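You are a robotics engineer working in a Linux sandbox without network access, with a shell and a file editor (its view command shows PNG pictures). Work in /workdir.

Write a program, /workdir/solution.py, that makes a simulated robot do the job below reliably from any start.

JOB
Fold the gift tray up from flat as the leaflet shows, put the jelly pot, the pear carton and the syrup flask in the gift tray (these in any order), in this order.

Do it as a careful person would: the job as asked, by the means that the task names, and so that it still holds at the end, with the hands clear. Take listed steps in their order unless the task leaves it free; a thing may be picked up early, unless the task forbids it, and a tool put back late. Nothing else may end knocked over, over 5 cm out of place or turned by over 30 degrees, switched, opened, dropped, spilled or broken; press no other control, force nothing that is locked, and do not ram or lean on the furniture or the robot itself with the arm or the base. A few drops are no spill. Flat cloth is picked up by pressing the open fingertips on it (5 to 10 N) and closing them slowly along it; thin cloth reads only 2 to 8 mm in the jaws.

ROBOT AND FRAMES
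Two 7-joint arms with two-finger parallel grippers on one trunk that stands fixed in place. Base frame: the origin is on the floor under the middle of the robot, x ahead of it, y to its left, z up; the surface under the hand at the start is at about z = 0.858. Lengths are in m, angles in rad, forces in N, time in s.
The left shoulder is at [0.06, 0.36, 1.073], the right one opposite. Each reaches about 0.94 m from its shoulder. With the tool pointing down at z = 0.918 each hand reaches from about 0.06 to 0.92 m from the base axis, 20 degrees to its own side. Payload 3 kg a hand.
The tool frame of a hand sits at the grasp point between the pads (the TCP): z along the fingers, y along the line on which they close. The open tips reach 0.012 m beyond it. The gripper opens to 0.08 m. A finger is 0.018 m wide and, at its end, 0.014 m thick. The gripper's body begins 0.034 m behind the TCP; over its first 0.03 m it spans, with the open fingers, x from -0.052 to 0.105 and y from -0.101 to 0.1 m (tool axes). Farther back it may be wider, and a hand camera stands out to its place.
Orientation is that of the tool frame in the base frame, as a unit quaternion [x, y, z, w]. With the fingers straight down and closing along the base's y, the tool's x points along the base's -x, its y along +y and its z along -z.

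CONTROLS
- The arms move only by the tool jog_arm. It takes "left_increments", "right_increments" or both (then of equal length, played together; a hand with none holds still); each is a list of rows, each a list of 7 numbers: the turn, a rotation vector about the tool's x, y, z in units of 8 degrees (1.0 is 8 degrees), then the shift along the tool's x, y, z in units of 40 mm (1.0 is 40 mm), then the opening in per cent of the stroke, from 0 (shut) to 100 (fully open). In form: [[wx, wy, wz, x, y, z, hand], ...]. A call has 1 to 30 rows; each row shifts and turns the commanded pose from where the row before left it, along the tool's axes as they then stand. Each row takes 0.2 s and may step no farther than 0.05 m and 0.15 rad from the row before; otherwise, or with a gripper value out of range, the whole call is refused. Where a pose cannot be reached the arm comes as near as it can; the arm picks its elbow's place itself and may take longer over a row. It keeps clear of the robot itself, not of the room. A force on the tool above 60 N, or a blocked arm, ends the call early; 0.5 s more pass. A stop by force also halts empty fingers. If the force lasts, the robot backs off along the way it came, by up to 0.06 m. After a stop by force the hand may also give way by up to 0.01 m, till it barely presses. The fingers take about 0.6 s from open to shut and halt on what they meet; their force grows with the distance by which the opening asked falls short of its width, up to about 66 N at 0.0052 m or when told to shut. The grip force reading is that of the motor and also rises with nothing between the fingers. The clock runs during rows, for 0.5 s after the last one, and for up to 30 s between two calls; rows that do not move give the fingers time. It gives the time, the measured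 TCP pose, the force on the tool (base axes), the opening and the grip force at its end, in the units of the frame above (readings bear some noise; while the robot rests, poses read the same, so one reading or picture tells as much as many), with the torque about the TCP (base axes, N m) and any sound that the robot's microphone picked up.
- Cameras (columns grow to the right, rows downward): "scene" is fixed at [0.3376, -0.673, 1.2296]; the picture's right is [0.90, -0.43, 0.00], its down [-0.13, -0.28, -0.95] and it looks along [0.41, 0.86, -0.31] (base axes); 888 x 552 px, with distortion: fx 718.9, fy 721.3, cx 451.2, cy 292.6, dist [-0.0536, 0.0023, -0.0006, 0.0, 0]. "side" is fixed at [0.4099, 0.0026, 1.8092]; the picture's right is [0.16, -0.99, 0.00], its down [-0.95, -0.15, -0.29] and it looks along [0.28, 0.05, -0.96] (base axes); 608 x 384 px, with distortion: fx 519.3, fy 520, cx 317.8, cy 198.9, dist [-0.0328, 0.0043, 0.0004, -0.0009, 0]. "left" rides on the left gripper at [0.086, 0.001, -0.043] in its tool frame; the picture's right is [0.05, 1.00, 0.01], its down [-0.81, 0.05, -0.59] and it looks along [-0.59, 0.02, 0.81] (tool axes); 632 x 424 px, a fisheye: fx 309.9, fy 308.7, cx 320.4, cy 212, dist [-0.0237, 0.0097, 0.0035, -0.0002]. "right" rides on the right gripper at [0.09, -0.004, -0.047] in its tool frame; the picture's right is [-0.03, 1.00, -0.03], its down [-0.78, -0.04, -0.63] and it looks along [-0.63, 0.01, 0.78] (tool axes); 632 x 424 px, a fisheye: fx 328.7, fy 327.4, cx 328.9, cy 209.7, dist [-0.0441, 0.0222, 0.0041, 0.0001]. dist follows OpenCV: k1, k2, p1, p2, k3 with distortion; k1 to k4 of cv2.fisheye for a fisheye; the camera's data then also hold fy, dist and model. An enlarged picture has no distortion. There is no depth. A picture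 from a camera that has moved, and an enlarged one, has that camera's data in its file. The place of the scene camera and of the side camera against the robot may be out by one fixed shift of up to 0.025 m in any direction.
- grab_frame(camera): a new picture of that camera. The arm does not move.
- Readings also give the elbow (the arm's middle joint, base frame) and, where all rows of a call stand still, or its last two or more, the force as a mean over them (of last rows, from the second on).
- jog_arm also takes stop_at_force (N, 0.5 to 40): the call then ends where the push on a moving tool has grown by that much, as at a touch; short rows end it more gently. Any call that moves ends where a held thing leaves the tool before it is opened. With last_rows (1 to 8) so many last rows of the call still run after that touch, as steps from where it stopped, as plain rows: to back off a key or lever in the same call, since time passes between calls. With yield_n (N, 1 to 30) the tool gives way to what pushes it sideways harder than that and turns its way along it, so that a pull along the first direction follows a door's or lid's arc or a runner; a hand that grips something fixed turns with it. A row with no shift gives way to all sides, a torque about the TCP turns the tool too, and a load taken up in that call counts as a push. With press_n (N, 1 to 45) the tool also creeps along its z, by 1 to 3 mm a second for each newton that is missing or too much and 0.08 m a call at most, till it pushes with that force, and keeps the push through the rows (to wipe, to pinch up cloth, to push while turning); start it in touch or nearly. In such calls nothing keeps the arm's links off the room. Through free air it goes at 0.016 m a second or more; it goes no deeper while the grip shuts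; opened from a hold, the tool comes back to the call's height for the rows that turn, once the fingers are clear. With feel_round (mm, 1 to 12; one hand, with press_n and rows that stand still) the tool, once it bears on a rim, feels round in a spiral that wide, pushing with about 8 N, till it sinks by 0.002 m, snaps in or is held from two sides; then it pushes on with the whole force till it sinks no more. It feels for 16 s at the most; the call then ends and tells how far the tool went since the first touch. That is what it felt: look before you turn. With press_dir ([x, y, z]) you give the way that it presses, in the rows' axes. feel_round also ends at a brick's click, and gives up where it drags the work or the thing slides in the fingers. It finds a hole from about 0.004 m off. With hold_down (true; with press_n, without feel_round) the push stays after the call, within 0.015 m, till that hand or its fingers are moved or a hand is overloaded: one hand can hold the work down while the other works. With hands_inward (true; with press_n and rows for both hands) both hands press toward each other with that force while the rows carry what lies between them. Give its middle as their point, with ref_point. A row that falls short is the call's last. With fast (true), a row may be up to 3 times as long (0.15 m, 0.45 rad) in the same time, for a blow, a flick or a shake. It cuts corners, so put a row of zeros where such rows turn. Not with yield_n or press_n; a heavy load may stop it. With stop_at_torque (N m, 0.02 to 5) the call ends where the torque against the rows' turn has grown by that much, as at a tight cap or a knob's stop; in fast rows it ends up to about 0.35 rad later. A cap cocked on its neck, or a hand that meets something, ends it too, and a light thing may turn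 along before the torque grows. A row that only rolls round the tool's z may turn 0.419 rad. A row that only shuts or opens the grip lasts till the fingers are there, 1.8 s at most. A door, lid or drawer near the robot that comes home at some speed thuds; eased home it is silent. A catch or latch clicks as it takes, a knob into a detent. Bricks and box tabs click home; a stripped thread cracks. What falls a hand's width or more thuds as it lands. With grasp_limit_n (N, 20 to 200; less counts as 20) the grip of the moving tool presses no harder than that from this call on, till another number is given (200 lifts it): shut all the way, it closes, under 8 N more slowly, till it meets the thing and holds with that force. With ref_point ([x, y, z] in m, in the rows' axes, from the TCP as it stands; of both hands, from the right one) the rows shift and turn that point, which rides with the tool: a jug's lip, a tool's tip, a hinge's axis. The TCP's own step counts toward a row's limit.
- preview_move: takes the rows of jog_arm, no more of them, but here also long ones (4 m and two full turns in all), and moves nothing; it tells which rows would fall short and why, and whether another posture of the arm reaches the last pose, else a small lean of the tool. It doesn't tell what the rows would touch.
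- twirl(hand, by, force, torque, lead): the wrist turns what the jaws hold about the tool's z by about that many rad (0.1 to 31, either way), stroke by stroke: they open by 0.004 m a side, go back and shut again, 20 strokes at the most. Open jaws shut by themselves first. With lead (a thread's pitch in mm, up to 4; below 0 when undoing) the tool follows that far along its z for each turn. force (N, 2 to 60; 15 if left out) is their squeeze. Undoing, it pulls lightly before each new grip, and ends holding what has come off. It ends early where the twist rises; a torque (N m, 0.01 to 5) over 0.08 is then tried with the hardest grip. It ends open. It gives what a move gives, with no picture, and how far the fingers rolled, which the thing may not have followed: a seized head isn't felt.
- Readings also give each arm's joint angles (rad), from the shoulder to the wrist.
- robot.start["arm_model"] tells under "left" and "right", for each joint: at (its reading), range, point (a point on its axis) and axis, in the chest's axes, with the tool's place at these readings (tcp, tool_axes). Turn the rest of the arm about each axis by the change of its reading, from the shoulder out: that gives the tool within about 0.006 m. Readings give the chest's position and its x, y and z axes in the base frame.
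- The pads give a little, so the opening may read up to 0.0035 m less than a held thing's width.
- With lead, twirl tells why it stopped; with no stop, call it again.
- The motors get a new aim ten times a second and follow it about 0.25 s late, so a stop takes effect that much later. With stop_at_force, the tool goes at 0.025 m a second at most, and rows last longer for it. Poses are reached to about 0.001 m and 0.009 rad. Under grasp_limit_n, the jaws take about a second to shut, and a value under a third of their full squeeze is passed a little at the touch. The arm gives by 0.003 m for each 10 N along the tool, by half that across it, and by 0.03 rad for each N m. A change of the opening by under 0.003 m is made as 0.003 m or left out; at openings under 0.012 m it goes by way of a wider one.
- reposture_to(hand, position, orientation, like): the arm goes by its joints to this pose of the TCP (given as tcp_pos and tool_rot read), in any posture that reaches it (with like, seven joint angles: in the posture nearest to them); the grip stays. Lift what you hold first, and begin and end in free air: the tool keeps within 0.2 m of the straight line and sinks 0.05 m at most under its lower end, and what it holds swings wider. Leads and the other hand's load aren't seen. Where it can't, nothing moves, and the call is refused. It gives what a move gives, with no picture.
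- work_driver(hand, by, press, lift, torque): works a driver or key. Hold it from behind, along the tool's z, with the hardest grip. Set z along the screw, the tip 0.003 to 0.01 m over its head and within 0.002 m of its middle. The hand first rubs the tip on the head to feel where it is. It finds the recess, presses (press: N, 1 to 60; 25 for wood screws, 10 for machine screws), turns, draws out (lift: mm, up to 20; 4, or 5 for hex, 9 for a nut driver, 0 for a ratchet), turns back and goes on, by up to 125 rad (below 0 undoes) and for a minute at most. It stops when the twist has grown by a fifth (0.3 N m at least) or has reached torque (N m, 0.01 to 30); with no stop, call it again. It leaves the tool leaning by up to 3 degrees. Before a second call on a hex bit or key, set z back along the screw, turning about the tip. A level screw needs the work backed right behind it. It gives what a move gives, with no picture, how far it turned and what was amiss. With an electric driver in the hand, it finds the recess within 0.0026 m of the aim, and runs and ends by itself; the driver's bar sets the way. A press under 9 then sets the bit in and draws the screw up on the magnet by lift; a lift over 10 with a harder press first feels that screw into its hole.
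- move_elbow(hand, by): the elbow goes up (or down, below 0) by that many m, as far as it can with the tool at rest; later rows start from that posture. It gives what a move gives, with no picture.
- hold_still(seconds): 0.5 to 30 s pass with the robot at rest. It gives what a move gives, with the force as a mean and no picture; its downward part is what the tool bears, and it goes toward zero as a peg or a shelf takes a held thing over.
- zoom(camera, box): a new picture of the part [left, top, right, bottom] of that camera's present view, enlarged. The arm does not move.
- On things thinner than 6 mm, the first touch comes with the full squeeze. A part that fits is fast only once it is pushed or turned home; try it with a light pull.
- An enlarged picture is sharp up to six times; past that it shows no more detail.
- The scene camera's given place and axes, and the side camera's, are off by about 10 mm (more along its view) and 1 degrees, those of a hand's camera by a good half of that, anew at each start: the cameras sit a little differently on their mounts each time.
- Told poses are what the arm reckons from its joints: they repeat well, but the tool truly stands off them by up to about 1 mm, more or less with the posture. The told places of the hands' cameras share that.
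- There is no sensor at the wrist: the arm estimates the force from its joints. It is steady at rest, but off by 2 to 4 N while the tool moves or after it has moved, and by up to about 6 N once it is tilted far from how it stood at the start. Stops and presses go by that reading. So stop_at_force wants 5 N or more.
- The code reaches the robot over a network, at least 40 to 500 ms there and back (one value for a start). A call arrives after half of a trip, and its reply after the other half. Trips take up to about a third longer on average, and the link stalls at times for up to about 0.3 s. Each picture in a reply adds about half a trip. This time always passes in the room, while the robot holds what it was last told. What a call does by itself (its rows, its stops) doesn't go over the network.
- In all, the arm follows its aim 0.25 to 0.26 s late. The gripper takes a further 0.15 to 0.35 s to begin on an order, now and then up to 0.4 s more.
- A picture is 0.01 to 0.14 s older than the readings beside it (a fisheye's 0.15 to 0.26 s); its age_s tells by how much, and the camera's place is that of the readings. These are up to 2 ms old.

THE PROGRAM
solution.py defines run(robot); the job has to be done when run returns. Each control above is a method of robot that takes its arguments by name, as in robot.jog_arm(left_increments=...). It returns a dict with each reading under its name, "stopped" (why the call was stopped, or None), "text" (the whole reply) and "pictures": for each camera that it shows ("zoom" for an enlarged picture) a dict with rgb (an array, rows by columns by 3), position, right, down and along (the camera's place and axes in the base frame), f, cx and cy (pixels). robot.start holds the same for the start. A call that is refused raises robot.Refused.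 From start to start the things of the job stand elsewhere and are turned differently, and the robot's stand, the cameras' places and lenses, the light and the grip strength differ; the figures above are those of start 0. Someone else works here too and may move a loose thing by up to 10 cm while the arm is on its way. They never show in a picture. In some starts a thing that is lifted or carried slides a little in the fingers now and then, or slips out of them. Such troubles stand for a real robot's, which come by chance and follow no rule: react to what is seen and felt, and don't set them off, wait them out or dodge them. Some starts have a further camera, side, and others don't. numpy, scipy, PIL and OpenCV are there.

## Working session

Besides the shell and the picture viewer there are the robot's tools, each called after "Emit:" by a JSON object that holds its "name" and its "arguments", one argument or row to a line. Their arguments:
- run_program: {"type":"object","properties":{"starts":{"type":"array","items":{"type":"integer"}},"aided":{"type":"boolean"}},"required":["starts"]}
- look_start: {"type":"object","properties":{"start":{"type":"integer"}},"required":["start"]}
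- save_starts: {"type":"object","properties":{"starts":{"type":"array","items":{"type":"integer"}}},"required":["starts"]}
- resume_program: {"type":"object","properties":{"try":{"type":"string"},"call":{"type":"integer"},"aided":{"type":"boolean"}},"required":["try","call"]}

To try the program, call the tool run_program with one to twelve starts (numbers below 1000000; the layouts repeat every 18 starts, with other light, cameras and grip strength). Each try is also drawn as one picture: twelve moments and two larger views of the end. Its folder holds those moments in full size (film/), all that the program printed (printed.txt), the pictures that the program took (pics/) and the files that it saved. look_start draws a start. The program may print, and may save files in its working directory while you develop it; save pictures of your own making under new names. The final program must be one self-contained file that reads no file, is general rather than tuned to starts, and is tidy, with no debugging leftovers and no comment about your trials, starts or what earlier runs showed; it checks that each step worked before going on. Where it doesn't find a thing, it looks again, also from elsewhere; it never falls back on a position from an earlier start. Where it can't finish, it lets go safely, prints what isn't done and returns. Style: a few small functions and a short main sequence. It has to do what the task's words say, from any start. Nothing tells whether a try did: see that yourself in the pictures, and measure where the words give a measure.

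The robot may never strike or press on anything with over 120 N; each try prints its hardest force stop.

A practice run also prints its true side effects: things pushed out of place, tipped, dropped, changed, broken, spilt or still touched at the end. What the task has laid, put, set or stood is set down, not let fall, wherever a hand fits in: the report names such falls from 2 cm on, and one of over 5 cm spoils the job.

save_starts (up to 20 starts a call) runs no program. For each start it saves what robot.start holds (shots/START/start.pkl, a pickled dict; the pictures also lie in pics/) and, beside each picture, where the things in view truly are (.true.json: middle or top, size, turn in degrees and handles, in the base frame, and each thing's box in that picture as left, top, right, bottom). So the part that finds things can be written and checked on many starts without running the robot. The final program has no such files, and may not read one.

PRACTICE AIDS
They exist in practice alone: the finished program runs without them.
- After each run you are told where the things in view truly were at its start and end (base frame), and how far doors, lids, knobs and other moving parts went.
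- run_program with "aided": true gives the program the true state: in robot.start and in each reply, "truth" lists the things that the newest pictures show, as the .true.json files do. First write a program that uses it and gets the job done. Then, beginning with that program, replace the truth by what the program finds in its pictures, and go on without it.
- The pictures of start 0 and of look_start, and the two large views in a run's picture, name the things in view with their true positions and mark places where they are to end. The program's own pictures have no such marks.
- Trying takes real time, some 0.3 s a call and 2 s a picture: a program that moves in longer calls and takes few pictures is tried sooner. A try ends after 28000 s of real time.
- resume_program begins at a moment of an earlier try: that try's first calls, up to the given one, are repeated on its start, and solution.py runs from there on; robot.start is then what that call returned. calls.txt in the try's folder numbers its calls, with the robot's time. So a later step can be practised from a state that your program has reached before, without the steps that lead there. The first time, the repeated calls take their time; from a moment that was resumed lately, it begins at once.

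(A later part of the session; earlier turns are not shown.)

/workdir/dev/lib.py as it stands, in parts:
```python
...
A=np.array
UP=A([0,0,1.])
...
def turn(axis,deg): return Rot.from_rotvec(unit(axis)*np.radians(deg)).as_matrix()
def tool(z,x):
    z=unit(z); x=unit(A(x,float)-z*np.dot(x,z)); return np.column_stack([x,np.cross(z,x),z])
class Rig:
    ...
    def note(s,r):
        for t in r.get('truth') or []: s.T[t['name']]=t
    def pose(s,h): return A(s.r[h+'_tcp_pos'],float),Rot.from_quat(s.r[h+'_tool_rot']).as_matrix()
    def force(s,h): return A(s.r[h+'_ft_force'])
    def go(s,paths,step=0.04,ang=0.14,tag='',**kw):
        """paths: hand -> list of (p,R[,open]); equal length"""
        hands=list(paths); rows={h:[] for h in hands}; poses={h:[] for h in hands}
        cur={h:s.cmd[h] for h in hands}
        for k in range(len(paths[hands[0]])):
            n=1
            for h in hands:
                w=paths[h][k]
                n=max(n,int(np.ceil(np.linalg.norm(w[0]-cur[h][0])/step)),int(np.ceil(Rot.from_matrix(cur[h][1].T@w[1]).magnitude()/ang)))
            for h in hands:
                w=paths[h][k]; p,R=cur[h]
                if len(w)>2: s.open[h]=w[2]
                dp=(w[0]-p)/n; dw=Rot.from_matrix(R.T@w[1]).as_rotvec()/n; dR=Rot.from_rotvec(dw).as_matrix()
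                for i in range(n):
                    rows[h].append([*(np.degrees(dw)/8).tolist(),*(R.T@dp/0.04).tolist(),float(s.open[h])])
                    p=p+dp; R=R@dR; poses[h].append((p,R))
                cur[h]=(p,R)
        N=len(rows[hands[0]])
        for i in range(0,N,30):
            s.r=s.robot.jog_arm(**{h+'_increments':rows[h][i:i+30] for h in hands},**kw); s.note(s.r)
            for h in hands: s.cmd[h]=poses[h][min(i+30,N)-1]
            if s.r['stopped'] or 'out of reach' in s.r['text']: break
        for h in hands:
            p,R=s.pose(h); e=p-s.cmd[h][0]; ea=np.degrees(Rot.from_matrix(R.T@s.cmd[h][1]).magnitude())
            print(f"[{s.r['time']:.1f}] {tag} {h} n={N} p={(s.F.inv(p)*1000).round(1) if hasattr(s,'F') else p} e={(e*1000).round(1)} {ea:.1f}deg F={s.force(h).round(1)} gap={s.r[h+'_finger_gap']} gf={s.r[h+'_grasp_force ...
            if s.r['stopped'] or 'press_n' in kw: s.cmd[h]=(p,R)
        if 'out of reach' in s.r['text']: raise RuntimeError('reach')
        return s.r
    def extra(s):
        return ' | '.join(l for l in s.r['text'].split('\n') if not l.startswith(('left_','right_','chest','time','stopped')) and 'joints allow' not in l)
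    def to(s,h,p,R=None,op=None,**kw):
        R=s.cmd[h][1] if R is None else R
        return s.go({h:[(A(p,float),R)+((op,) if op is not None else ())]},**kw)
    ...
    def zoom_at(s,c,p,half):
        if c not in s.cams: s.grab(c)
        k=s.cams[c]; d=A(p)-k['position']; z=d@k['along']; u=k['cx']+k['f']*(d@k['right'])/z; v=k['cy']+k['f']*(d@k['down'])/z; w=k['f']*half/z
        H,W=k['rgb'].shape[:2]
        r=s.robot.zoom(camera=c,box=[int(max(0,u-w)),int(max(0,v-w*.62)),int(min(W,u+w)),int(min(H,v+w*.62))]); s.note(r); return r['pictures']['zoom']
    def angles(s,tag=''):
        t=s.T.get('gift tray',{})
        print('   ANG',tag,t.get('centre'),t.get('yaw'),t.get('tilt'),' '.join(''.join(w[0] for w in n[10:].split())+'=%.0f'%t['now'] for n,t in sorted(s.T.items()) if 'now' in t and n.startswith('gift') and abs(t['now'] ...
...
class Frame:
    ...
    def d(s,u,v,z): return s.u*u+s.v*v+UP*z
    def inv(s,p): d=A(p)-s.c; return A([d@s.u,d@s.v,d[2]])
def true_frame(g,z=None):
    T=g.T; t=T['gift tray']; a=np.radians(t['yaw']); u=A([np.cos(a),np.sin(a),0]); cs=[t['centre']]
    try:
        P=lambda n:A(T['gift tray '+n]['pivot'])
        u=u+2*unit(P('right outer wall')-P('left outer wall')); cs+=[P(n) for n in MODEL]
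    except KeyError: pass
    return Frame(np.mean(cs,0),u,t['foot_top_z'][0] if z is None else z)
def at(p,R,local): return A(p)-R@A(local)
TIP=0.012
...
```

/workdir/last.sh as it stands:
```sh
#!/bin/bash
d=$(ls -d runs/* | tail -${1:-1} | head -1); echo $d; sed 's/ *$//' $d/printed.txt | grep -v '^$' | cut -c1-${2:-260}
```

Emit:
{"name": "run_program", "arguments": {
  "starts": [2],
  "aided": true
}}

```text
start 2: the program ran to its end; ended at 21 s after 17 calls; force stops 0; side effects: gift tray is still touched; picture: runs/009_start2/film.png
truly, at the start (base frame, m): gift tray middle [0.557, 0.203, 0.857], turned 92.0 degrees; jelly pot middle [0.495, -0.166, 0.898], turned 3.0 degrees; gift tray inside top [0.553, 0.203, 0.858], turned 92.0 degrees; pear carton middle [0.581, -0.178, 0.91], turned -6.0 degrees; syrup flask middle [0.669, -0.157, 0.932], turned 120.0 degrees; hazelnut cup middle [0.581, -0.334, 0.893], turned -138.0 degrees; gift tray right board middle [0.575, -0.169, 0.861], turned -91.0 degrees; muesli bowl middle [0.787, -0.409, 0.883], turned 51.0 degrees; oat cup middle [0.555, -0.445, 0.893], turned -84.0 degrees; gift tray right back ear middle [0.464, 0.339, 0.857], turned to 0.0 degrees (shut 90.0, open 0.0); gift tray back wall middle [0.467, 0.2, 0.857], turned to 0.0 degrees (shut 90.0, open 0.0); gift tray leaflet middle [0.876, -0.017, 0.988], turned -98.0 degrees; gift tray right outer wall middle [0.553, 0.34, 0.857], turned to 0.0 degrees (shut 90.0, open 0.0); gift tray left inner wall middle [0.563, 0.011, 0.857], turned to 0.0 degrees (shut 90.0, open 0.0); gift tray right wall top middle [0.552, 0.368, 0.857], turned to 0.0 degrees (shut 90.0, open 0.0); gift tray right inner wall middle [0.551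, 0.395, 0.857], turned to 0.0 degrees (shut 90.0, open 0.0)
truly, at the end (base frame, m): gift tray middle [0.557, 0.203, 0.857], turned 92.0 degrees; jelly pot middle [0.495, -0.166, 0.898], turned 3.0 degrees; gift tray inside top [0.553, 0.203, 0.858], turned 92.0 degrees; pear carton middle [0.581, -0.178, 0.91], turned -6.0 degrees; syrup flask middle [0.669, -0.157, 0.932], turned 120.0 degrees; gift tray front wall middle [0.648, 0.206, 0.857], turned to 0.1 degrees (shut 90.0, open 0.0); gift tray back wall middle [0.467, 0.2, 0.857], turned to 0.8 degrees (shut 90.0, open 0.0); gift tray left back ear middle [0.472, 0.061, 0.857], turned to 0.0 degrees (shut 90.0, open 0.0); gift tray right front ear middle [0.642, 0.345, 0.857], turned to 0.0 degrees (shut 90.0, open 0.0); gift tray right outer wall middle [0.553, 0.34, 0.857], turned to 0.0 degrees (shut 90.0, open 0.0); gift tray left outer wall middle [0.562, 0.065, 0.857], turned to 0.0 degrees (shut 90.0, open 0.0); gift tray right wall top middle [0.552, 0.368, 0.857], turned to -0.0 degrees (shut 90.0, open 0.0); gift tray left front ear middle [0.651, 0.066, 0.857], turned to 0.0 degrees (shut 90.0, open 0.0); gift tray left wall top middle [0.562, 0.038, 0.857], turned to -0.0 degrees (shut 90.0, open 0.0); gift tray right inner wall middle [0.551, 0.394, 0.857], turned to -0.0 degrees (shut 90.0, open 0.0); gift tray right back ear middle [0.464, 0.339, 0.857], turned to 0.0 degrees (shut 90.0, open 0.0)
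truly, parts that move: gift tray right back ear turns from 90 (shut) to 0 (open) degrees: 0 at the start, 0 to 0 on the way, 0 at the end; gift tray back wall turns from 90 (shut) to 0 (open) degrees: 0 at the start, 0 to 3.1 on the way, 0.8 at the end; gift tray right outer wall turns from 90 (shut) to 0 (open) degrees: 0 at the start, 0 to 0 on the way, 0 at the end; gift tray left inner wall turns from 90 (shut) to 0 (open) degrees: 0 at the start, 0 to 0 on the way, 0 at the end; gift tray right wall top turns from 90 (shut) to 0 (open) degrees: 0 at the start, 0 to 0 on the way, -0 at the end; gift tray right inner wall turns from 90 (shut) to 0 (open) degrees: 0 at the start, 0 to 0 on the way, -0 at the end; gift tray left back ear turns from 90 (shut) to 0 (open) degrees: 0 at the start, 0 to 0 on the way, 0 at the end; gift tray front wall turns from 90 (shut) to 0 (open) degrees: 0 at the start, 0 to 0.1 on the way, 0.1 at the end
                                                                                                                                                                                                                                                                                                                                                                                                                                                                                                                                                                                                                                                                                                                                                                                                                                                                                                                                                                                                                                                                                                                                                                                                                                                                                                                                                                                                                                                                                                    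                                                                                                                                                                                                                                                                                                                                                                                                                                                                                                                                                                                                                                                                                                                                                                                                                                                                                                                                                                                                                                                                                              .
```

```bash
cd /workdir; ./last.sh
```

```text
runs/009_start2
[4.3]  right n=12 p=[ -45.  -140.4  149.8] e=[-0.4 -0.  -0.2] 0.2deg F=[0.4 1.2 1.8] gap=0.0 gf=23.4
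[4.3]  left n=12 p=[ 19.3  49.4 200.2] e=[-0.6 -0.7  0.2] 0.3deg F=[-0.1 -0.8  0.2] gap=0.0801 gf=0.1
[6.1]  right n=5 p=[ -45.4 -139.9   20. ] e=[ 0.1 -0.4  0. ] 0.2deg F=[-0.6  0.  -0.4] gap=0.0 gf=24.3
[6.1]  left n=5 p=[19.6 49.9 25.1] e=[-0.1 -0.4  0.1] 0.2deg F=[-1.   0.  -0.2] gap=0.0801 gf=0.1
[7.4]  left n=3 p=[19.6 49.7 17.4] e=[-0.3 -0.4  4.9] 0.2deg F=[-5.6  1.2 13.1] gap=0.0798 gf=0.1
[8.7]  left n=3 p=[19.5 49.5 17.1] e=[ 6.5 -0.3 15.6] 1.1deg F=[ 3.   1.1 30.5] gap=0.0798 gf=0.1
[9.6]  right n=1 p=[ -45.9 -140.9   12.5] e=[-0.9 -0.9  0. ] 0.2deg F=[-0.6  0.4  1.5] gap=0.0 gf=23.4
[11.7] 0 right n=7 p=[ -45.2 -122.9   12.3] e=[-6.8 -0.5 -0.2] 0.7deg F=[-14.7  -2.4   3.5] gap=0.0 gf=23.3
   ANG [ 4.1  1.1 29.5] [0.557, 0.203, 0.857] 92.0 0
[12.6] 3 right n=1 p=[ -45.  -122.8   13.1] e=[-6.5 -0.3 -1.9] 0.8deg F=[-13.3  -3.5  -0.1] gap=0.0 gf=23.4
   ANG [ 3.9  1.2 29.8] [0.557, 0.203, 0.857] 92.0 0 bw=1
[13.5] 6 right n=1 p=[ -45.  -122.8   14.6] e=[-6.3 -0.3 -3. ] 0.8deg F=[-12.5  -4.3  -1.2] gap=0.0 gf=23.6
   ANG [ 4.   1.2 29.7] [0.557, 0.203, 0.857] 92.0 0 bw=3
[14.5] 9 right n=1 p=[ -45.2 -117.5   20.4] e=[-0.9 -0.3  0.3] 0.2deg F=[0.8 0.6 2. ] gap=0.0 gf=23.8
   ANG [ 3.1  1.1 30.7] [0.557, 0.203, 0.857] 92.0 0 bw=1
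[15.4] 12 right n=1 p=[ -44.6 -116.9   22.9] e=[-0.4  0.3  0.3] 0.1deg F=[0.7 0.7 1. ] gap=0.0 gf=23.0
   ANG [ 3.1  1.2 30.5] [0.557, 0.203, 0.857] 92.0 0 bw=1
[16.3] 15 right n=1 p=[ -44.7 -117.2   25. ] e=[-0.9  0.2 -0.1] 0.2deg F=[0.7 1.4 1.3] gap=0.0 gf=23.4
   ANG [ 3.   1.4 30.6] [0.557, 0.203, 0.857] 92.0 0 bw=1
[17.4] 20 right n=2 p=[ -45.5 -116.2   28.9] e=[-0.4 -0.5 -0.2] 0.2deg F=[-0.2  1.1 -0.1] gap=0.0 gf=23.3
   ANG [ 3.   1.3 30.4] [0.557, 0.203, 0.857] 92.0 0 bw=1
[18.5] 25 right n=2 p=[ -45.1 -115.5   33.4] e=[-0.8 -0.1  0.4] 0.2deg F=[0.3 0.2 0.7] gap=0.0 gf=23.4
   ANG [ 3.1  1.2 30.3] [0.557, 0.203, 0.857] 92.0 0 bw=1
[19.4] 30 right n=1 p=[ -45.7 -114.5   36.8] e=[-0.9 -0.8  0. ] 0.1deg F=[-0.8 -0.5  0.7] gap=0.0 gf=23.6
   ANG [ 2.9  1.4 30.3] [0.557, 0.203, 0.857] 92.0 0 bw=1
[20.5] 40 right n=2 p=[ -45.2 -111.1   41.6] e=[-1.2 -0.3 -2.1] 0.2deg F=[ 0.  -0.2  0.1] gap=0.0 gf=24.1
   ANG [ 2.8  1.4 30.6] [0.557, 0.203, 0.857] 92.0 0 bw=1
                                                                                                                                                                                                                                                                    
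```

```bash
cd /workdir; python3 - <<'E'
s=open('dev/lib.py').read()
s=s.replace("            print(f\"[{s.r['time']","            if not getattr(s,'quiet',False) or s.extra(): print(f\"[{s.r['time']")
open('dev/lib.py','w').write(s)
E
cat > dev/e5.py <<'E'
def main(g,robot):
    g.note(robot.hold_still(seconds=0.5))
    z0=.8554
    g.F=F=true_frame(g,z0); g.quiet=True
    R0=tool(-UP,-F.v); h='left'
    g.to(h,F(0,-.145,.1),R0,0)
    for ax,angs in (((0,1,0),(0,3,8,15,25,35,45,55,-8,-15)),((1,0,0),(0,3,8,15,22,-3,-8,-15,-22))):
        for a in angs:
            R=R0@turn(ax,a)
            if R[2,0]<-.3: R=R0@turn(ax,-a)
            hw=.009 if ax[1] else .014
            z=TIP*np.cos(np.radians(a))+hw*abs(np.sin(np.radians(a)))
            g.to(h,F(0,-.14,z+.01),R)
            g.to(h,F(0,-.14,z-.004),R,step=.004)
            p,Rm=g.pose(h)
            n=-Rm[2]
            print(ax,a,'n',n.round(3),'support mm %.2f'%((p[2]-z0)*1000),'box %.2f'%(abs(n)@A([9,14,12])),g.force(h))
        g.to(h,F(0,-.145,.05))
    g.to(h,F(0,-.14,TIP+.0005),R0)
    g.to(h,F(0,-.124,TIP+.0005),R0)
    g.zoom_at('scene',F(0,-.12,.0),.05)
E
cat dev/lib.py dev/e5.py > solution.py
```

```text
(no output)
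```

Emit:
{"name": "run_program", "arguments": {
  "starts": [2],
  "aided": true
}}

```text
start 2: the program ran to its end; ended at 57 s after 45 calls; force stops 1, the hardest at 60 N; side effects: none; picture: runs/010_start2/film.png
truly, at the start (base frame, m): gift tray middle [0.557, 0.203, 0.857], turned 92.0 degrees; jelly pot middle [0.495, -0.166, 0.898], turned 3.0 degrees; gift tray inside top [0.553, 0.203, 0.858], turned 92.0 degrees; pear carton middle [0.581, -0.178, 0.91], turned -6.0 degrees; syrup flask middle [0.669, -0.157, 0.932], turned 120.0 degrees; hazelnut cup middle [0.581, -0.334, 0.893], turned -138.0 degrees; gift tray right board middle [0.575, -0.169, 0.861], turned -91.0 degrees; muesli bowl middle [0.787, -0.409, 0.883], turned 51.0 degrees; oat cup middle [0.555, -0.445, 0.893], turned -84.0 degrees; gift tray right back ear middle [0.464, 0.339, 0.857], turned to 0.0 degrees (shut 90.0, open 0.0); gift tray back wall middle [0.467, 0.2, 0.857], turned to 0.0 degrees (shut 90.0, open 0.0); gift tray leaflet middle [0.876, -0.017, 0.988], turned -98.0 degrees; gift tray right outer wall middle [0.553, 0.34, 0.857], turned to 0.0 degrees (shut 90.0, open 0.0); gift tray left inner wall middle [0.563, 0.011, 0.857], turned to 0.0 degrees (shut 90.0, open 0.0); gift tray right wall top middle [0.552, 0.368, 0.857], turned to 0.0 degrees (shut 90.0, open 0.0); gift tray right inner wall middle [0.551, 0.395, 0.857], turned to 0.0 degrees (shut 90.0, open 0.0)
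truly, at the end (base frame, m): gift tray middle [0.558, 0.203, 0.857], turned 92.0 degrees; jelly pot middle [0.495, -0.166, 0.898], turned 3.0 degrees; gift tray inside top [0.554, 0.203, 0.858], turned 92.0 degrees; pear carton middle [0.581, -0.178, 0.91], turned -6.0 degrees; syrup flask middle [0.669, -0.157, 0.932], turned 120.0 degrees; gift tray back wall middle [0.467, 0.2, 0.857], turned to 0.0 degrees (shut 90.0, open 0.0); gift tray right back ear middle [0.464, 0.339, 0.857], turned to 0.0 degrees (shut 90.0, open 0.0); gift tray left back ear middle [0.473, 0.061, 0.857], turned to 0.0 degrees (shut 90.0, open 0.0); gift tray right outer wall middle [0.553, 0.34, 0.857], turned to 0.0 degrees (shut 90.0, open 0.0); gift tray left outer wall middle [0.562, 0.065, 0.857], turned to 0.0 degrees (shut 90.0, open 0.0); gift tray right wall top middle [0.552, 0.368, 0.857], turned to -0.0 degrees (shut 90.0, open 0.0); gift tray left wall top middle [0.563, 0.038, 0.857], turned to -0.0 degrees (shut 90.0, open 0.0); gift tray front wall middle [0.648, 0.206, 0.857], turned to -0.0 degrees (shut 90.0, open 0.0); gift tray right inner wall middle [0.551, 0.394, 0.857], turned to -0.0 degrees (shut 90.0, open 0.0); gift tray left inner wall middle [0.564, 0.011, 0.857], turned to -0.0 degrees (shut 90.0, open 0.0); gift tray right front ear middle [0.642, 0.345, 0.857], turned to 0.0 degrees (shut 90.0, open 0.0)
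truly, parts that move: gift tray right back ear turns from 90 (shut) to 0 (open) degrees: 0 at the start, 0 to 0 on the way, 0 at the end; gift tray back wall turns from 90 (shut) to 0 (open) degrees: 0 at the start, 0 to 0 on the way, 0 at the end; gift tray right outer wall turns from 90 (shut) to 0 (open) degrees: 0 at the start, 0 to 0 on the way, 0 at the end; gift tray left inner wall turns from 90 (shut) to 0 (open) degrees: 0 at the start, 0 to 0 on the way, -0 at the end; gift tray right wall top turns from 90 (shut) to 0 (open) degrees: 0 at the start, 0 to 0 on the way, -0 at the end; gift tray right inner wall turns from 90 (shut) to 0 (open) degrees: 0 at the start, 0 to 0 on the way, -0 at the end; gift tray left back ear turns from 90 (shut) to 0 (open) degrees: 0 at the start, 0 to 0 on the way, 0 at the end; gift tray left outer wall turns from 90 (shut) to 0 (open) degrees: 0 at the start, 0 to 0 on the way, 0 at the end
                                                                                                                                                                                                                                                                                                                                                                                                                                                                                                                                                                                                                                                                                                                                                                                                                                                                                                                                                                                                                                                                                                                                                                                                                                                                                                                                                                                                                                                                                                      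                                                                                                                                                                                                                                                                                                                                                                                                                                                                                                                                                                                                                                                                                                                                                                                                                                                                                                                                                                                                                                                                                            .
```

```bash
cd /workdir; ./last.sh; cp $(ls runs/*/pics/*zoom.png | tail -1) v/a.png
```

```text
runs/010_start2
(0, 1, 0) 0 n [-0.     0.002  1.   ] support mm 12.10 box 12.03 [-2.1  2.  10. ]
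(0, 1, 0) 3 n [-0.046 -0.001  0.999] support mm 12.30 box 12.41 [-2.9  2.1  9.6]
(0, 1, 0) 8 n [-0.134 -0.002  0.991] support mm 13.20 box 13.13 [-3.1  1.1 12.2]
(0, 1, 0) 15 n [-0.256  0.001  0.967] support mm 14.10 box 13.92 [-5.3  1.  11.8]
(0, 1, 0) 25 n [-0.42   0.002  0.908] support mm 14.80 box 14.70 [-3.5  0.4 14.1]
(0, 1, 0) 35 n [-0.572 -0.001  0.82 ] support mm 14.90 box 15.00 [-3.9  0.8 14.7]
(0, 1, 0) 45 n [-0.705 -0.001  0.709] support mm 14.90 box 14.87 [-1.9  1.3 13.1]
(0, 1, 0) 55 n [-0.798  0.     0.602] support mm 15.00 box 14.41 [-7.5  2.1 20.4]
(0, 1, 0) -8 n [0.14  0.001 0.99 ] support mm 13.10 box 13.15 [-3.4  2.  14.2]
(0, 1, 0) -15 n [ 0.26  -0.001  0.966] support mm 13.70 box 13.94 [-6.4  4.2 27.5]
(1, 0, 0) 0 n [ 0. -0.  1.] support mm 12.20 box 12.00 [-5.1  0.9 14.6]
(1, 0, 0) 3 n [0.003 0.048 0.999] support mm 12.70 box 12.69 [-3.4  1.  13.3]
(1, 0, 0) 8 n [-0.     0.136  0.991] support mm 13.60 box 13.79 [-4.1  0.7 13. ]
(1, 0, 0) 15 n [0.002 0.254 0.967] support mm 15.10 box 15.18 [-2.3  0.5 11.8]
(1, 0, 0) 22 n [-0.001  0.375  0.927] support mm 16.20 box 16.38 [-4.5 -0.3 15.4]
(1, 0, 0) -3 n [ 0.003 -0.05   0.999] support mm 12.90 box 12.71 [-4.6  2.2 13.8]
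(1, 0, 0) -8 n [ 0.003 -0.134  0.991] support mm 13.60 box 13.79 [-4.1  1.9 14.9]
(1, 0, 0) -15 n [-0.002 -0.252  0.968] support mm 15.00 box 15.15 [-5.   2.7 15.6]
(1, 0, 0) -22 n [ 0.003 -0.371  0.929] support mm 16.20 box 16.36 [-3.8  2.4 15.3]
[56.0]  left n=3 p=[   0.7 -139.6   13.1] e=[0.4 0.7 0.6] 0.4deg F=[ 1.6 -0.4 -0.3] gap=0.0006 gf=0.2 stopped in row 3 (left hand): the force on the tool passed its limit at 60 N (the readings stops so far: 1, the hardest at 60 N
[56.9]  left n=1 p=[  -0.1 -123.7   12. ] e=[ 0.3 -0.1 -0.5] 0.3deg F=[ 0.7  0.1 -0.6] gap=0.0 gf=0.0  stops so far: 1, the hardest at 60 N
                                                                                                                                                                                                                                                                    
```

View /workdir/v/a.png

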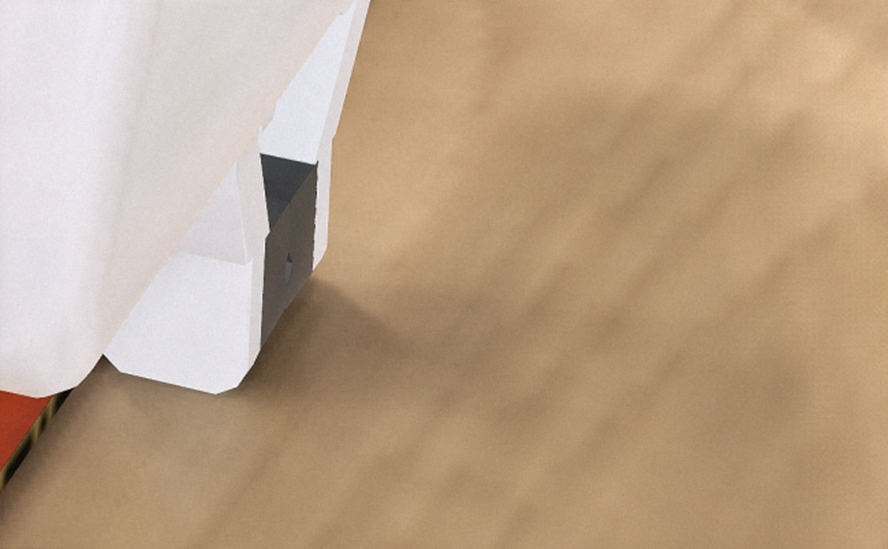

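```bash
cd /workdir; cat > dev/e4.py <<'E'
def main(g,robot):
    g.note(robot.hold_still(seconds=0.5))
    z0=.8554
    g.F=F=true_frame(g,z0); g.quiet=True
    RL=tool(F.d(.0,0,-1),-F.v); RR=tool(F.d(0,-.45,-1),-F.v)
    U=-.055
    g.go({'right':[(F(U,-.14,.15),RL,0)],'left':[(F(0.02,.05,.2),RR,100)]})
    g.go({'right':[(F(U,-.14,.025),RL,0)],'left':[(F(0.02,.05,.025),RR,100)]})
    g.to('left',F(0.02,.05,.003+TIP+.0025-.005),step=.005)
    g.to('left',F(0.02,.043,.003+TIP+.0025-.016),step=.005)
    r=.0485; hv=-.0665
    def show(t):
        p,R=g.pose('right'); print(t,(F.inv(p+R@A([-.009,0,TIP]))*1000).round(1),g.force('right'),g.T['gift tray back wall']['now'],g.T['gift tray left back ear']['now'],g.T['gift tray front wall']['now'])
    for tilt,mode in ((0,'fine'),(0,'fast'),(-15,'fine'),(-15,'fast'),(4,'fast')):
        print(tilt,mode)
        R=turn(F.u,-tilt)@RL
        P=lambda a,pin:at(F(U,hv-r*np.cos(np.radians(a))+pin,max(0,.018*np.sin(np.radians(tilt)))+r*np.sin(np.radians(a))),R,[-.009,0,TIP])
        g.to('right',P(0,-.015)+[0,0,.015],R)
        g.to('right',P(0,-.015),R,step=.004)
        g.to('right',P(0,.006),R,step=.004); show(0)
        if mode=='fine':
            for a in range(2,13): g.to('right',P(a,.006),R); show(a)
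        else:
            g.go({'right':[(P(a,.006),R) for a in (5,10,15,20)]}); show(20)
        g.to('right',g.cmd['right'][0]-F.v*.03); show('free')
E
cat dev/lib.py dev/e4.py > solution.py
```

```text
(no output)
```

Emit:
{"name": "run_program", "arguments": {
  "starts": [2],
  "aided": true
}}

```text
start 2: the program ran to its end; ended at 33 s after 26 calls; force stops 0; side effects: gift tray is still touched; picture: runs/011_start2/film.png
truly, at the start (base frame, m): gift tray middle [0.557, 0.203, 0.857], turned 92.0 degrees; jelly pot middle [0.495, -0.166, 0.898], turned 3.0 degrees; gift tray inside top [0.553, 0.203, 0.858], turned 92.0 degrees; pear carton middle [0.581, -0.178, 0.91], turned -6.0 degrees; syrup flask middle [0.669, -0.157, 0.932], turned 120.0 degrees; hazelnut cup middle [0.581, -0.334, 0.893], turned -138.0 degrees; gift tray right board middle [0.575, -0.169, 0.861], turned -91.0 degrees; muesli bowl middle [0.787, -0.409, 0.883], turned 51.0 degrees; oat cup middle [0.555, -0.445, 0.893], turned -84.0 degrees; gift tray right back ear middle [0.464, 0.339, 0.857], turned to 0.0 degrees (shut 90.0, open 0.0); gift tray back wall middle [0.467, 0.2, 0.857], turned to 0.0 degrees (shut 90.0, open 0.0); gift tray leaflet middle [0.876, -0.017, 0.988], turned -98.0 degrees; gift tray right outer wall middle [0.553, 0.34, 0.857], turned to 0.0 degrees (shut 90.0, open 0.0); gift tray left inner wall middle [0.563, 0.011, 0.857], turned to 0.0 degrees (shut 90.0, open 0.0); gift tray right wall top middle [0.552, 0.368, 0.857], turned to 0.0 degrees (shut 90.0, open 0.0); gift tray right inner wall middle [0.551, 0.395, 0.857], turned to 0.0 degrees (shut 90.0, open 0.0)
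truly, at the end (base frame, m): gift tray middle [0.558, 0.202, 0.857], turned 92.0 degrees; jelly pot middle [0.495, -0.166, 0.898], turned 3.0 degrees; gift tray inside top [0.554, 0.202, 0.858], turned 92.0 degrees; pear carton middle [0.581, -0.178, 0.91], turned -6.0 degrees; syrup flask middle [0.669, -0.157, 0.932], turned 120.0 degrees; gift tray front wall middle [0.648, 0.206, 0.857], turned to 0.0 degrees (shut 90.0, open 0.0); gift tray back wall middle [0.467, 0.199, 0.857], turned to 0.8 degrees (shut 90.0, open 0.0); gift tray left back ear middle [0.473, 0.06, 0.857], turned to 0.0 degrees (shut 90.0, open 0.0); gift tray right front ear middle [0.642, 0.345, 0.857], turned to 0.0 degrees (shut 90.0, open 0.0); gift tray right outer wall middle [0.553, 0.34, 0.857], turned to 0.0 degrees (shut 90.0, open 0.0); gift tray right wall top middle [0.552, 0.367, 0.857], turned to -0.0 degrees (shut 90.0, open 0.0); gift tray left outer wall middle [0.562, 0.065, 0.857], turned to 0.0 degrees (shut 90.0, open 0.0); gift tray left front ear middle [0.652, 0.066, 0.857], turned to 0.0 degrees (shut 90.0, open 0.0); gift tray right inner wall middle [0.551, 0.394, 0.857], turned to -0.0 degrees (shut 90.0, open 0.0); gift tray left wall top middle [0.563, 0.038, 0.857], turned to -0.0 degrees (shut 90.0, open 0.0); gift tray right back ear middle [0.463, 0.339, 0.857], turned to 0.0 degrees (shut 90.0, open 0.0)
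truly, parts that move: gift tray right back ear turns from 90 (shut) to 0 (open) degrees: 0 at the start, 0 to 0 on the way, 0 at the end; gift tray back wall turns from 90 (shut) to 0 (open) degrees: 0 at the start, 0 to 4.9 on the way, 0.8 at the end; gift tray right outer wall turns from 90 (shut) to 0 (open) degrees: 0 at the start, 0 to 0 on the way, 0 at the end; gift tray left inner wall turns from 90 (shut) to 0 (open) degrees: 0 at the start, 0 to 0 on the way, -0 at the end; gift tray right wall top turns from 90 (shut) to 0 (open) degrees: 0 at the start, 0 to 0 on the way, -0 at the end; gift tray right inner wall turns from 90 (shut) to 0 (open) degrees: 0 at the start, 0 to 0 on the way, -0 at the end; gift tray left back ear turns from 90 (shut) to 0 (open) degrees: 0 at the start, 0 to 0 on the way, 0 at the end; gift tray front wall turns from 90 (shut) to 0 (open) degrees: 0 at the start, 0 to 0 on the way, 0 at the end
                                                                                                                                                                                                                                                                                                                                                                                                                                                                                                                                                                                                                                                                                                                                                                                                                                                                                                                                                                                                                                                                                                                                                                                                                                                                                                                                                                                                                                                                                                       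                                                                                                                                                                                                                                                                                                                                                                                                                                                                                                                                                                                                                                                                                                                                                                                                                                                                                                                                                                                                                                                                                           .
```

```bash
cd /workdir; ./last.sh
```

```text
runs/011_start2
0 fine
0 [ -55.3 -114.3    0.1] [-13.4  -3.    3.4] 0.0 0.0 0.0
2 [ -55.3 -114.3    0.1] [-13.2  -3.1   1.8] 0.0 0.0 0.0
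3 [ -55.3 -114.2    0.3] [-12.8  -2.5   0.2] 0.3 0.0 0.0
4 [ -55.3 -114.     1.2] [-12.6  -1.6  -1. ] 1.5 0.0 0.0
5 [ -55.3 -114.     1.2] [-12.5  -1.9  -0.6] 1.5 0.0 0.0
6 [ -55.7 -114.     2.1] [-12.3  -1.8  -0.4] 2.6 0.0 0.0
7 [ -55.5 -113.8    2.9] [-11.9  -2.   -1. ] 3.4 0.0 0.0
8 [ -55.8 -113.6    3.6] [-11.7  -1.6  -0.7] 4.2 0.0 0.0
9 [ -55.9 -113.5    3.9] [-11.3  -3.4  -1. ] 4.5 0.0 0.0
10 [ -55.6 -113.4    5.5] [-11.4  -2.5  -0.5] 4.9 0.0 0.0
11 [ -55.7 -108.3    8.7] [-0.9  1.3  0.8] 0.8 0.0 0.0
12 [ -55.5 -108.4    9.7] [0.  1.3 0.3] 0.8 0.0 0.0
free [ -55.1 -138.6    9.7] [0.4 1.1 0. ] 0.8 0.0 0.0
0 fast
0 [ -54.9 -113.7   -0.1] [-12.   -2.7   6.8] 0.8 0.0 0.0
20 [ -55.1 -106.4   15.6] [-1.9  0.6  2.1] 0.8 0.0 0.0
free [ -54.8 -135.5   16. ] [ 0.7 -0.7  1.4] 0.8 0.0 0.0
-15 fine
[32.8]  right n=2 p=[ -54.6 -139.2   28. ] e=[-3.6  0.3 -0.9] 5.6deg F=[-0.3  0.5  1.1] gap=0.0 gf=23.4  right hand out of reach, approached as far as the arm can: row 2 (row 2: the arm would meet the other arm; short by 0.004 m and 0.105 rad)
ERR reach
                                                                                                                                                                                                                                                                    
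```

```bash
cd /workdir; cat > dev/e6.py <<'E'
def main(g,robot):
    g.note(robot.hold_still(seconds=0.5))
    z0=.8554
    g.F=F=true_frame(g,z0); g.quiet=True
    RL=tool(-UP,F.u); RR=tool(F.d(.3,0,-1),-F.u)
    g.go({'left':[(F(.24,0,.15),RL,0)],'right':[(F(-0.03,-.03,.2),RR,100)]})
    g.go({'left':[(F(.24,0,.03),RL,0)],'right':[(F(-0.03,-.03,.03),RR,100)]})
    g.to('right',F(-.03,-.03,.003+TIP+.0025-.014),step=.005)
    def show(t):
        p,R=g.pose('left'); g.angles(f"{t} {(F.inv(p+R@A([-.009,0,TIP]))*1000).round(1)} {g.force('left')}")
    for V,r,hu,angs in ((0,.1025,.113,(2,4,6,8,10,14,18,24,30)),(-.085,.0585,.110,(4,8,12,16,20,25,30,40))):
        R=RL
        P=lambda a,pin:at(F(hu+r*np.cos(np.radians(a))-pin,V,r*np.sin(np.radians(a))),R,[-.009,0,TIP])
        g.to('left',P(0,-.015)+[0,0,.02],R)
        g.to('left',P(0,-.015),R,step=.004)
        g.to('left',P(0,.004),R,step=.004); show(0)
        for a in angs: g.to('left',P(a,.004),R,step=.004); show(a)
        g.zoom_at('scene',F(.17,0,.02),.12)
        g.to('left',g.cmd['left'][0]+F.u*.04); show('free')
        g.note(robot.hold_still(seconds=10)); show('10s')
E
cat dev/lib.py dev/e6.py > solution.py
```

```text
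(no output)
```

Emit:
{"name": "run_program", "arguments": {
  "starts": [2],
  "aided": true
}}

```text
start 2: the program ran to its end; ended at 60 s after 33 calls; force stops 1, the hardest at 60 N; side effects: juice glass was pushed out of place; gift tray is still touched; gift tray back is still touched; picture: runs/012_start2/film.png
truly, at the start (base frame, m): gift tray middle [0.557, 0.203, 0.857], turned 92.0 degrees; jelly pot middle [0.495, -0.166, 0.898], turned 3.0 degrees; gift tray inside top [0.553, 0.203, 0.858], turned 92.0 degrees; pear carton middle [0.581, -0.178, 0.91], turned -6.0 degrees; syrup flask middle [0.669, -0.157, 0.932], turned 120.0 degrees; hazelnut cup middle [0.581, -0.334, 0.893], turned -138.0 degrees; gift tray right board middle [0.575, -0.169, 0.861], turned -91.0 degrees; muesli bowl middle [0.787, -0.409, 0.883], turned 51.0 degrees; oat cup middle [0.555, -0.445, 0.893], turned -84.0 degrees; gift tray right back ear middle [0.464, 0.339, 0.857], turned to 0.0 degrees (shut 90.0, open 0.0); gift tray back wall middle [0.467, 0.2, 0.857], turned to 0.0 degrees (shut 90.0, open 0.0); gift tray leaflet middle [0.876, -0.017, 0.988], turned -98.0 degrees; gift tray right outer wall middle [0.553, 0.34, 0.857], turned to 0.0 degrees (shut 90.0, open 0.0); gift tray left inner wall middle [0.563, 0.011, 0.857], turned to 0.0 degrees (shut 90.0, open 0.0); gift tray right wall top middle [0.552, 0.368, 0.857], turned to 0.0 degrees (shut 90.0, open 0.0); gift tray right inner wall middle [0.551, 0.395, 0.857], turned to 0.0 degrees (shut 90.0, open 0.0)
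truly, at the end (base frame, m): gift tray middle [0.56, 0.196, 0.857], turned 92.0 degrees; jelly pot middle [0.495, -0.166, 0.898], turned 3.0 degrees; gift tray inside top [0.556, 0.195, 0.858], turned 92.0 degrees; pear carton middle [0.581, -0.178, 0.91], turned -6.0 degrees; syrup flask middle [0.669, -0.157, 0.932], turned 120.0 degrees; gift tray back wall middle [0.469, 0.192, 0.857], turned to -0.0 degrees (shut 90.0, open 0.0); gift tray right back ear middle [0.465, 0.331, 0.857], turned to 1.3 degrees (shut 90.0, open 0.0); gift tray right inner wall middle [0.552, 0.387, 0.858], turned to 0.1 degrees (shut 90.0, open 0.0); gift tray right wall top middle [0.553, 0.36, 0.857], turned to 0.1 degrees (shut 90.0, open 0.0); gift tray left outer wall middle [0.565, 0.058, 0.857], turned to 0.0 degrees (shut 90.0, open 0.0); gift tray right outer wall middle [0.554, 0.333, 0.857], turned to 0.8 degrees (shut 90.0, open 0.0); gift tray front wall middle [0.65, 0.199, 0.857], turned to 0.0 degrees (shut 90.0, open 0.0); gift tray left back ear middle [0.476, 0.053, 0.857], turned to 0.0 degrees (shut 90.0, open 0.0); gift tray left wall top middle [0.566, 0.031, 0.857], turned to -0.0 degrees (shut 90.0, open 0.0); juice glass middle [0.605, 0.489, 0.898], turned 49.0 degrees; gift tray left front ear middle [0.655, 0.06, 0.857], turned to 0.0 degrees (shut 90.0, open 0.0)
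truly, parts that move: gift tray right back ear turns from 90 (shut) to 0 (open) degrees: 0 at the start, 0 to 1.4 on the way, 1.3 at the end; gift tray back wall turns from 90 (shut) to 0 (open) degrees: 0 at the start, 0 to 0 on the way, -0 at the end; gift tray right outer wall turns from 90 (shut) to 0 (open) degrees: 0 at the start, 0 to 0.9 on the way, 0.8 at the end; gift tray left inner wall turns from 90 (shut) to 0 (open) degrees: 0 at the start, 0 to 0 on the way, -0 at the end; gift tray right wall top turns from 90 (shut) to 0 (open) degrees: 0 at the start, 0 to 0.1 on the way, 0.1 at the end; gift tray right inner wall turns from 90 (shut) to 0 (open) degrees: 0 at the start, 0 to 0.1 on the way, 0.1 at the end; gift tray right front ear turns from 90 (shut) to 0 (open) degrees: 0 at the start, 0 to 0 on the way, 0 at the end; gift tray left outer wall turns from 90 (shut) to 0 (open) degrees: 0 at the start, 0 to 0 on the way, 0 at the end
                                                                                                                                                                                                                                                                                                                                                                                                                                                                                                                                                                                                                                                                                                                                                                                                                                                                                                                                                                                                                                                                                                                                                                                                                                                                                                                                                                                                                                                                                     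                                                                                                                                                                                                                                                                                                                                                                                                                                                                                                                                                                                                                                                                                                                                                                                                                                                                                                                                                                                                                                                                                                             .
```

```bash
cd /workdir; ./last.sh
```

```text
runs/012_start2
[12.7]  left n=5 p=[224.4  -0.9  12.2] e=[-1.   3.8  0.2] 2.2deg F=[-0.5  0.2 -0.3] gap=0.0 gf=0.0 stopped in row 5 (left hand): the force on the tool passed its limit at 60 N (the readings stops so far: 1, the hardest at 60 N
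   ANG 0 [215.8  -0.9  -0.1] [-0.5  0.2 -0.3] [0.557, 0.203, 0.857] 92.0 0
[13.8]  left n=2 p=[220.1  -0.3  15.9] e=[-0.3 -0.3  0.3] 0.1deg F=[-0.3  1.6 -0.3] gap=0.0 gf=0.1  stops so far: 1, the hardest at 60 N
   ANG 2 [211.2  -0.3   3.9] [-0.3  1.6 -0.3] [0.557, 0.2, 0.857] 92.0 0 row=1
[14.7]  left n=1 p=[219.8  -0.4  18.8] e=[-0.4 -0.4 -0.4] 0.1deg F=[-0.1  0.6  0.1] gap=0.0 gf=0.0  stops so far: 1, the hardest at 60 N
   ANG 4 [210.9  -0.5   6.8] [-0.1  0.6  0.1] [0.557, 0.2, 0.857] 92.0 0 row=1
[15.6]  left n=1 p=[219.3  -0.2  23.3] e=[-0.2 -0.6  0.6] 0.1deg F=[-0.1  0.1 -0.2] gap=0.0 gf=0.0  stops so far: 1, the hardest at 60 N
   ANG 6 [210.4  -0.3  11.3] [-0.1  0.1 -0.2] [0.557, 0.2, 0.857] 92.0 0 row=1
[16.5]  left n=1 p=[219.5  -0.3  26.6] e=[-0.3  0.   0.3] 0.1deg F=[ 0.4  0.3 -0.8] gap=0.0 gf=0.1  stops so far: 1, the hardest at 60 N
   ANG 8 [210.6  -0.4  14.6] [ 0.4  0.3 -0.8] [0.557, 0.2, 0.857] 92.0 0 row=1
[17.4]  left n=1 p=[218.2   0.1  29.5] e=[ 0.1 -0.7 -0.3] 0.1deg F=[-0.3 -0.2 -1.2] gap=0.0 gf=0.0  stops so far: 1, the hardest at 60 N
   ANG 10 [209.2   0.1  17.5] [-0.3 -0.2 -1.2] [0.557, 0.2, 0.857] 92.0 0 row=1
[18.5]  left n=2 p=[217.1   0.3  37. ] e=[ 0.3 -0.3  0.2] 0.1deg F=[ 0.  -0.2 -0.5] gap=0.0 gf=0.0  stops so far: 1, the hardest at 60 N
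   ANG 14 [208.1   0.3  25. ] [ 0.  -0.2 -0.5] [0.557, 0.2, 0.857] 92.0 0 row=1
[19.6]  left n=2 p=[215.1  -0.3  43.9] e=[-0.3 -0.4  0.2] 0.1deg F=[ 0.8  0.3 -0.9] gap=0.0 gf=0.1  stops so far: 1, the hardest at 60 N
   ANG 18 [206.2  -0.3  31.9] [ 0.8  0.3 -0.9] [0.557, 0.201, 0.857] 92.0 0 row=1
[20.9]  left n=3 p=[211.1  -0.3  53.7] e=[-0.3 -0.5  0. ] 0.1deg F=[ 1.7  0.1 -1.5] gap=0.0 gf=0.0  stops so far: 1, the hardest at 60 N
   ANG 24 [202.2  -0.4  41.7] [ 1.7  0.1 -1.5] [0.557, 0.201, 0.857] 92.0 0 row=1
[22.2]  left n=3 p=[206.1   0.4  63.1] e=[ 0.4 -0.6 -0.1] 0.1deg F=[ 1.1 -0.1 -0.9] gap=0.0 gf=0.1  stops so far: 1, the hardest at 60 N
   ANG 30 [197.1   0.4  51.1] [ 1.1 -0.1 -0.9] [0.558, 0.201, 0.857] 92.0 0 row=1
[23.6]  left n=2 p=[246.5  -0.2  63. ] e=[-0.2 -0.3 -0.2] 0.2deg F=[-0.7  0.2  0.1] gap=0.0 gf=0.1  stops so far: 1, the hardest at 60 N
   ANG free [237.5  -0.2  51. ] [-0.7  0.2  0.1] [0.558, 0.201, 0.857] 92.0 0 row=1
   ANG 10s [237.5  -0.2  51. ] [-0.7  0.2  0.1] [0.558, 0.201, 0.857] 92.0 0 row=1
[35.5]  left n=3 p=[192.  -85.   31.4] e=[ 0.1 -0.5 -0.6] 0.3deg F=[-0.5  0.2 -0.2] gap=0.0 gf=0.0  stops so far: 1, the hardest at 60 N
[37.4]  left n=6 p=[192.4 -84.8  12.2] e=[ 0.2 -0.1  0.2] 0.1deg F=[ 0.5 -0.5  0.1] gap=0.0 gf=0.0  stops so far: 1, the hardest at 60 N
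[39.1]  left n=5 p=[173.1 -84.5  12.3] e=[ 0.5 -0.4  0.3] 0.1deg F=[ 0.6  1.3 -0.3] gap=0.0 gf=0.1  stops so far: 1, the hardest at 60 N
   ANG 0 [164.1 -84.5   0.3] [ 0.6  1.3 -0.3] [0.56, 0.196, 0.857] 92.0 0 row=1
[40.2]  left n=2 p=[173.  -84.5  16.2] e=[ 0.5 -0.4  0.1] 0.1deg F=[ 0.3 -0.3 -1.5] gap=0.0 gf=0.2  stops so far: 1, the hardest at 60 N
   ANG 4 [164.  -84.5   4.2] [ 0.3 -0.3 -1.5] [0.56, 0.195, 0.857] 92.0 0 rbe=1 row=1
[41.2]  left n=2 p=[173.  -84.8  20.1] e=[ 0.2  0.  -0. ] 0.1deg F=[ 0.7 -1.  -1.3] gap=0.0 gf=0.1  stops so far: 1, the hardest at 60 N
   ANG 8 [164.  -84.8   8.1] [ 0.7 -1.  -1.3] [0.56, 0.196, 0.857] 92.0 0 rbe=1 row=1
[42.4]  left n=2 p=[171.7 -84.4  23.7] e=[ 0.7 -0.5 -0.5] 0.1deg F=[ 0.9 -0.7 -1. ] gap=0.0 gf=0.1  stops so far: 1, the hardest at 60 N
   ANG 12 [162.8 -84.4  11.7] [ 0.9 -0.7 -1. ] [0.56, 0.196, 0.857] 92.0 0 rbe=1 row=1
[43.4]  left n=2 p=[170.6 -84.8  28.2] e=[ 0.2 -0.7  0.1] 0.1deg F=[ 0.9  0.  -0.7] gap=0.0 gf=0.1  stops so far: 1, the hardest at 60 N
   ANG 16 [161.6 -84.8  16.2] [ 0.9  0.  -0.7] [0.56, 0.196, 0.857] 92.0 0 rbe=1 row=1
[44.5]  left n=2 p=[169.5 -84.4  31.5] e=[ 0.6 -0.4 -0.5] 0.1deg F=[ 1.3  0.5 -0.4] gap=0.0 gf=0.0  stops so far: 1, the hardest at 60 N
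   ANG 20 [160.6 -84.5  19.5] [ 1.3  0.5 -0.4] [0.56, 0.196, 0.857] 92.0 0 rbe=1 row=1
[45.6]  left n=2 p=[167.7 -84.6  36.7] e=[ 0.4 -0.4 -0. ] 0.1deg F=[ 0.5 -0.6 -1.1] gap=0.0 gf=0.0  stops so far: 1, the hardest at 60 N
   ANG 25 [158.7 -84.6  24.7] [ 0.5 -0.6 -1.1] [0.56, 0.196, 0.857] 92.0 0 rbe=1 row=1
[46.7]  left n=2 p=[165.1 -84.5  41. ] e=[ 0.5 -0.5 -0.3] 0.1deg F=[ 0.6 -0.2 -1.6] gap=0.0 gf=0.1  stops so far: 1, the hardest at 60 N
   ANG 30 [156.2 -84.5  29. ] [ 0.6 -0.2 -1.6] [0.56, 0.196, 0.857] 92.0 0 rbe=1 row=1
[48.0]  left n=3 p=[159.8 -85.   49.6] e=[ 0. -0. -0.] 0.1deg F=[ 0.7 -0.8 -0.4] gap=0.0 gf=0.1  stops so far: 1, the hardest at 60 N
   ANG 40 [150.8 -85.   37.6] [ 0.7 -0.8 -0.4] [0.56, 0.196, 0.857] 92.0 0 rbe=1 row=1
[49.4]  left n=2 p=[199.3 -85.4  49.7] e=[-0.4 -0.5  0.1] 0.2deg F=[-2.1 -0.5  0.7] gap=0.0 gf=0.1  stops so far: 1, the hardest at 60 N
   ANG free [190.3 -85.4  37.7] [-2.1 -0.5  0.7] [0.56, 0.196, 0.857] 92.0 0 rbe=1 row=1
   ANG 10s [190.3 -85.4  37.7] [-2.1 -0.5  0.7] [0.56, 0.196, 0.857] 92.0 0 rbe=1 row=1
                                                                                                                                                                                                                                                                    
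```

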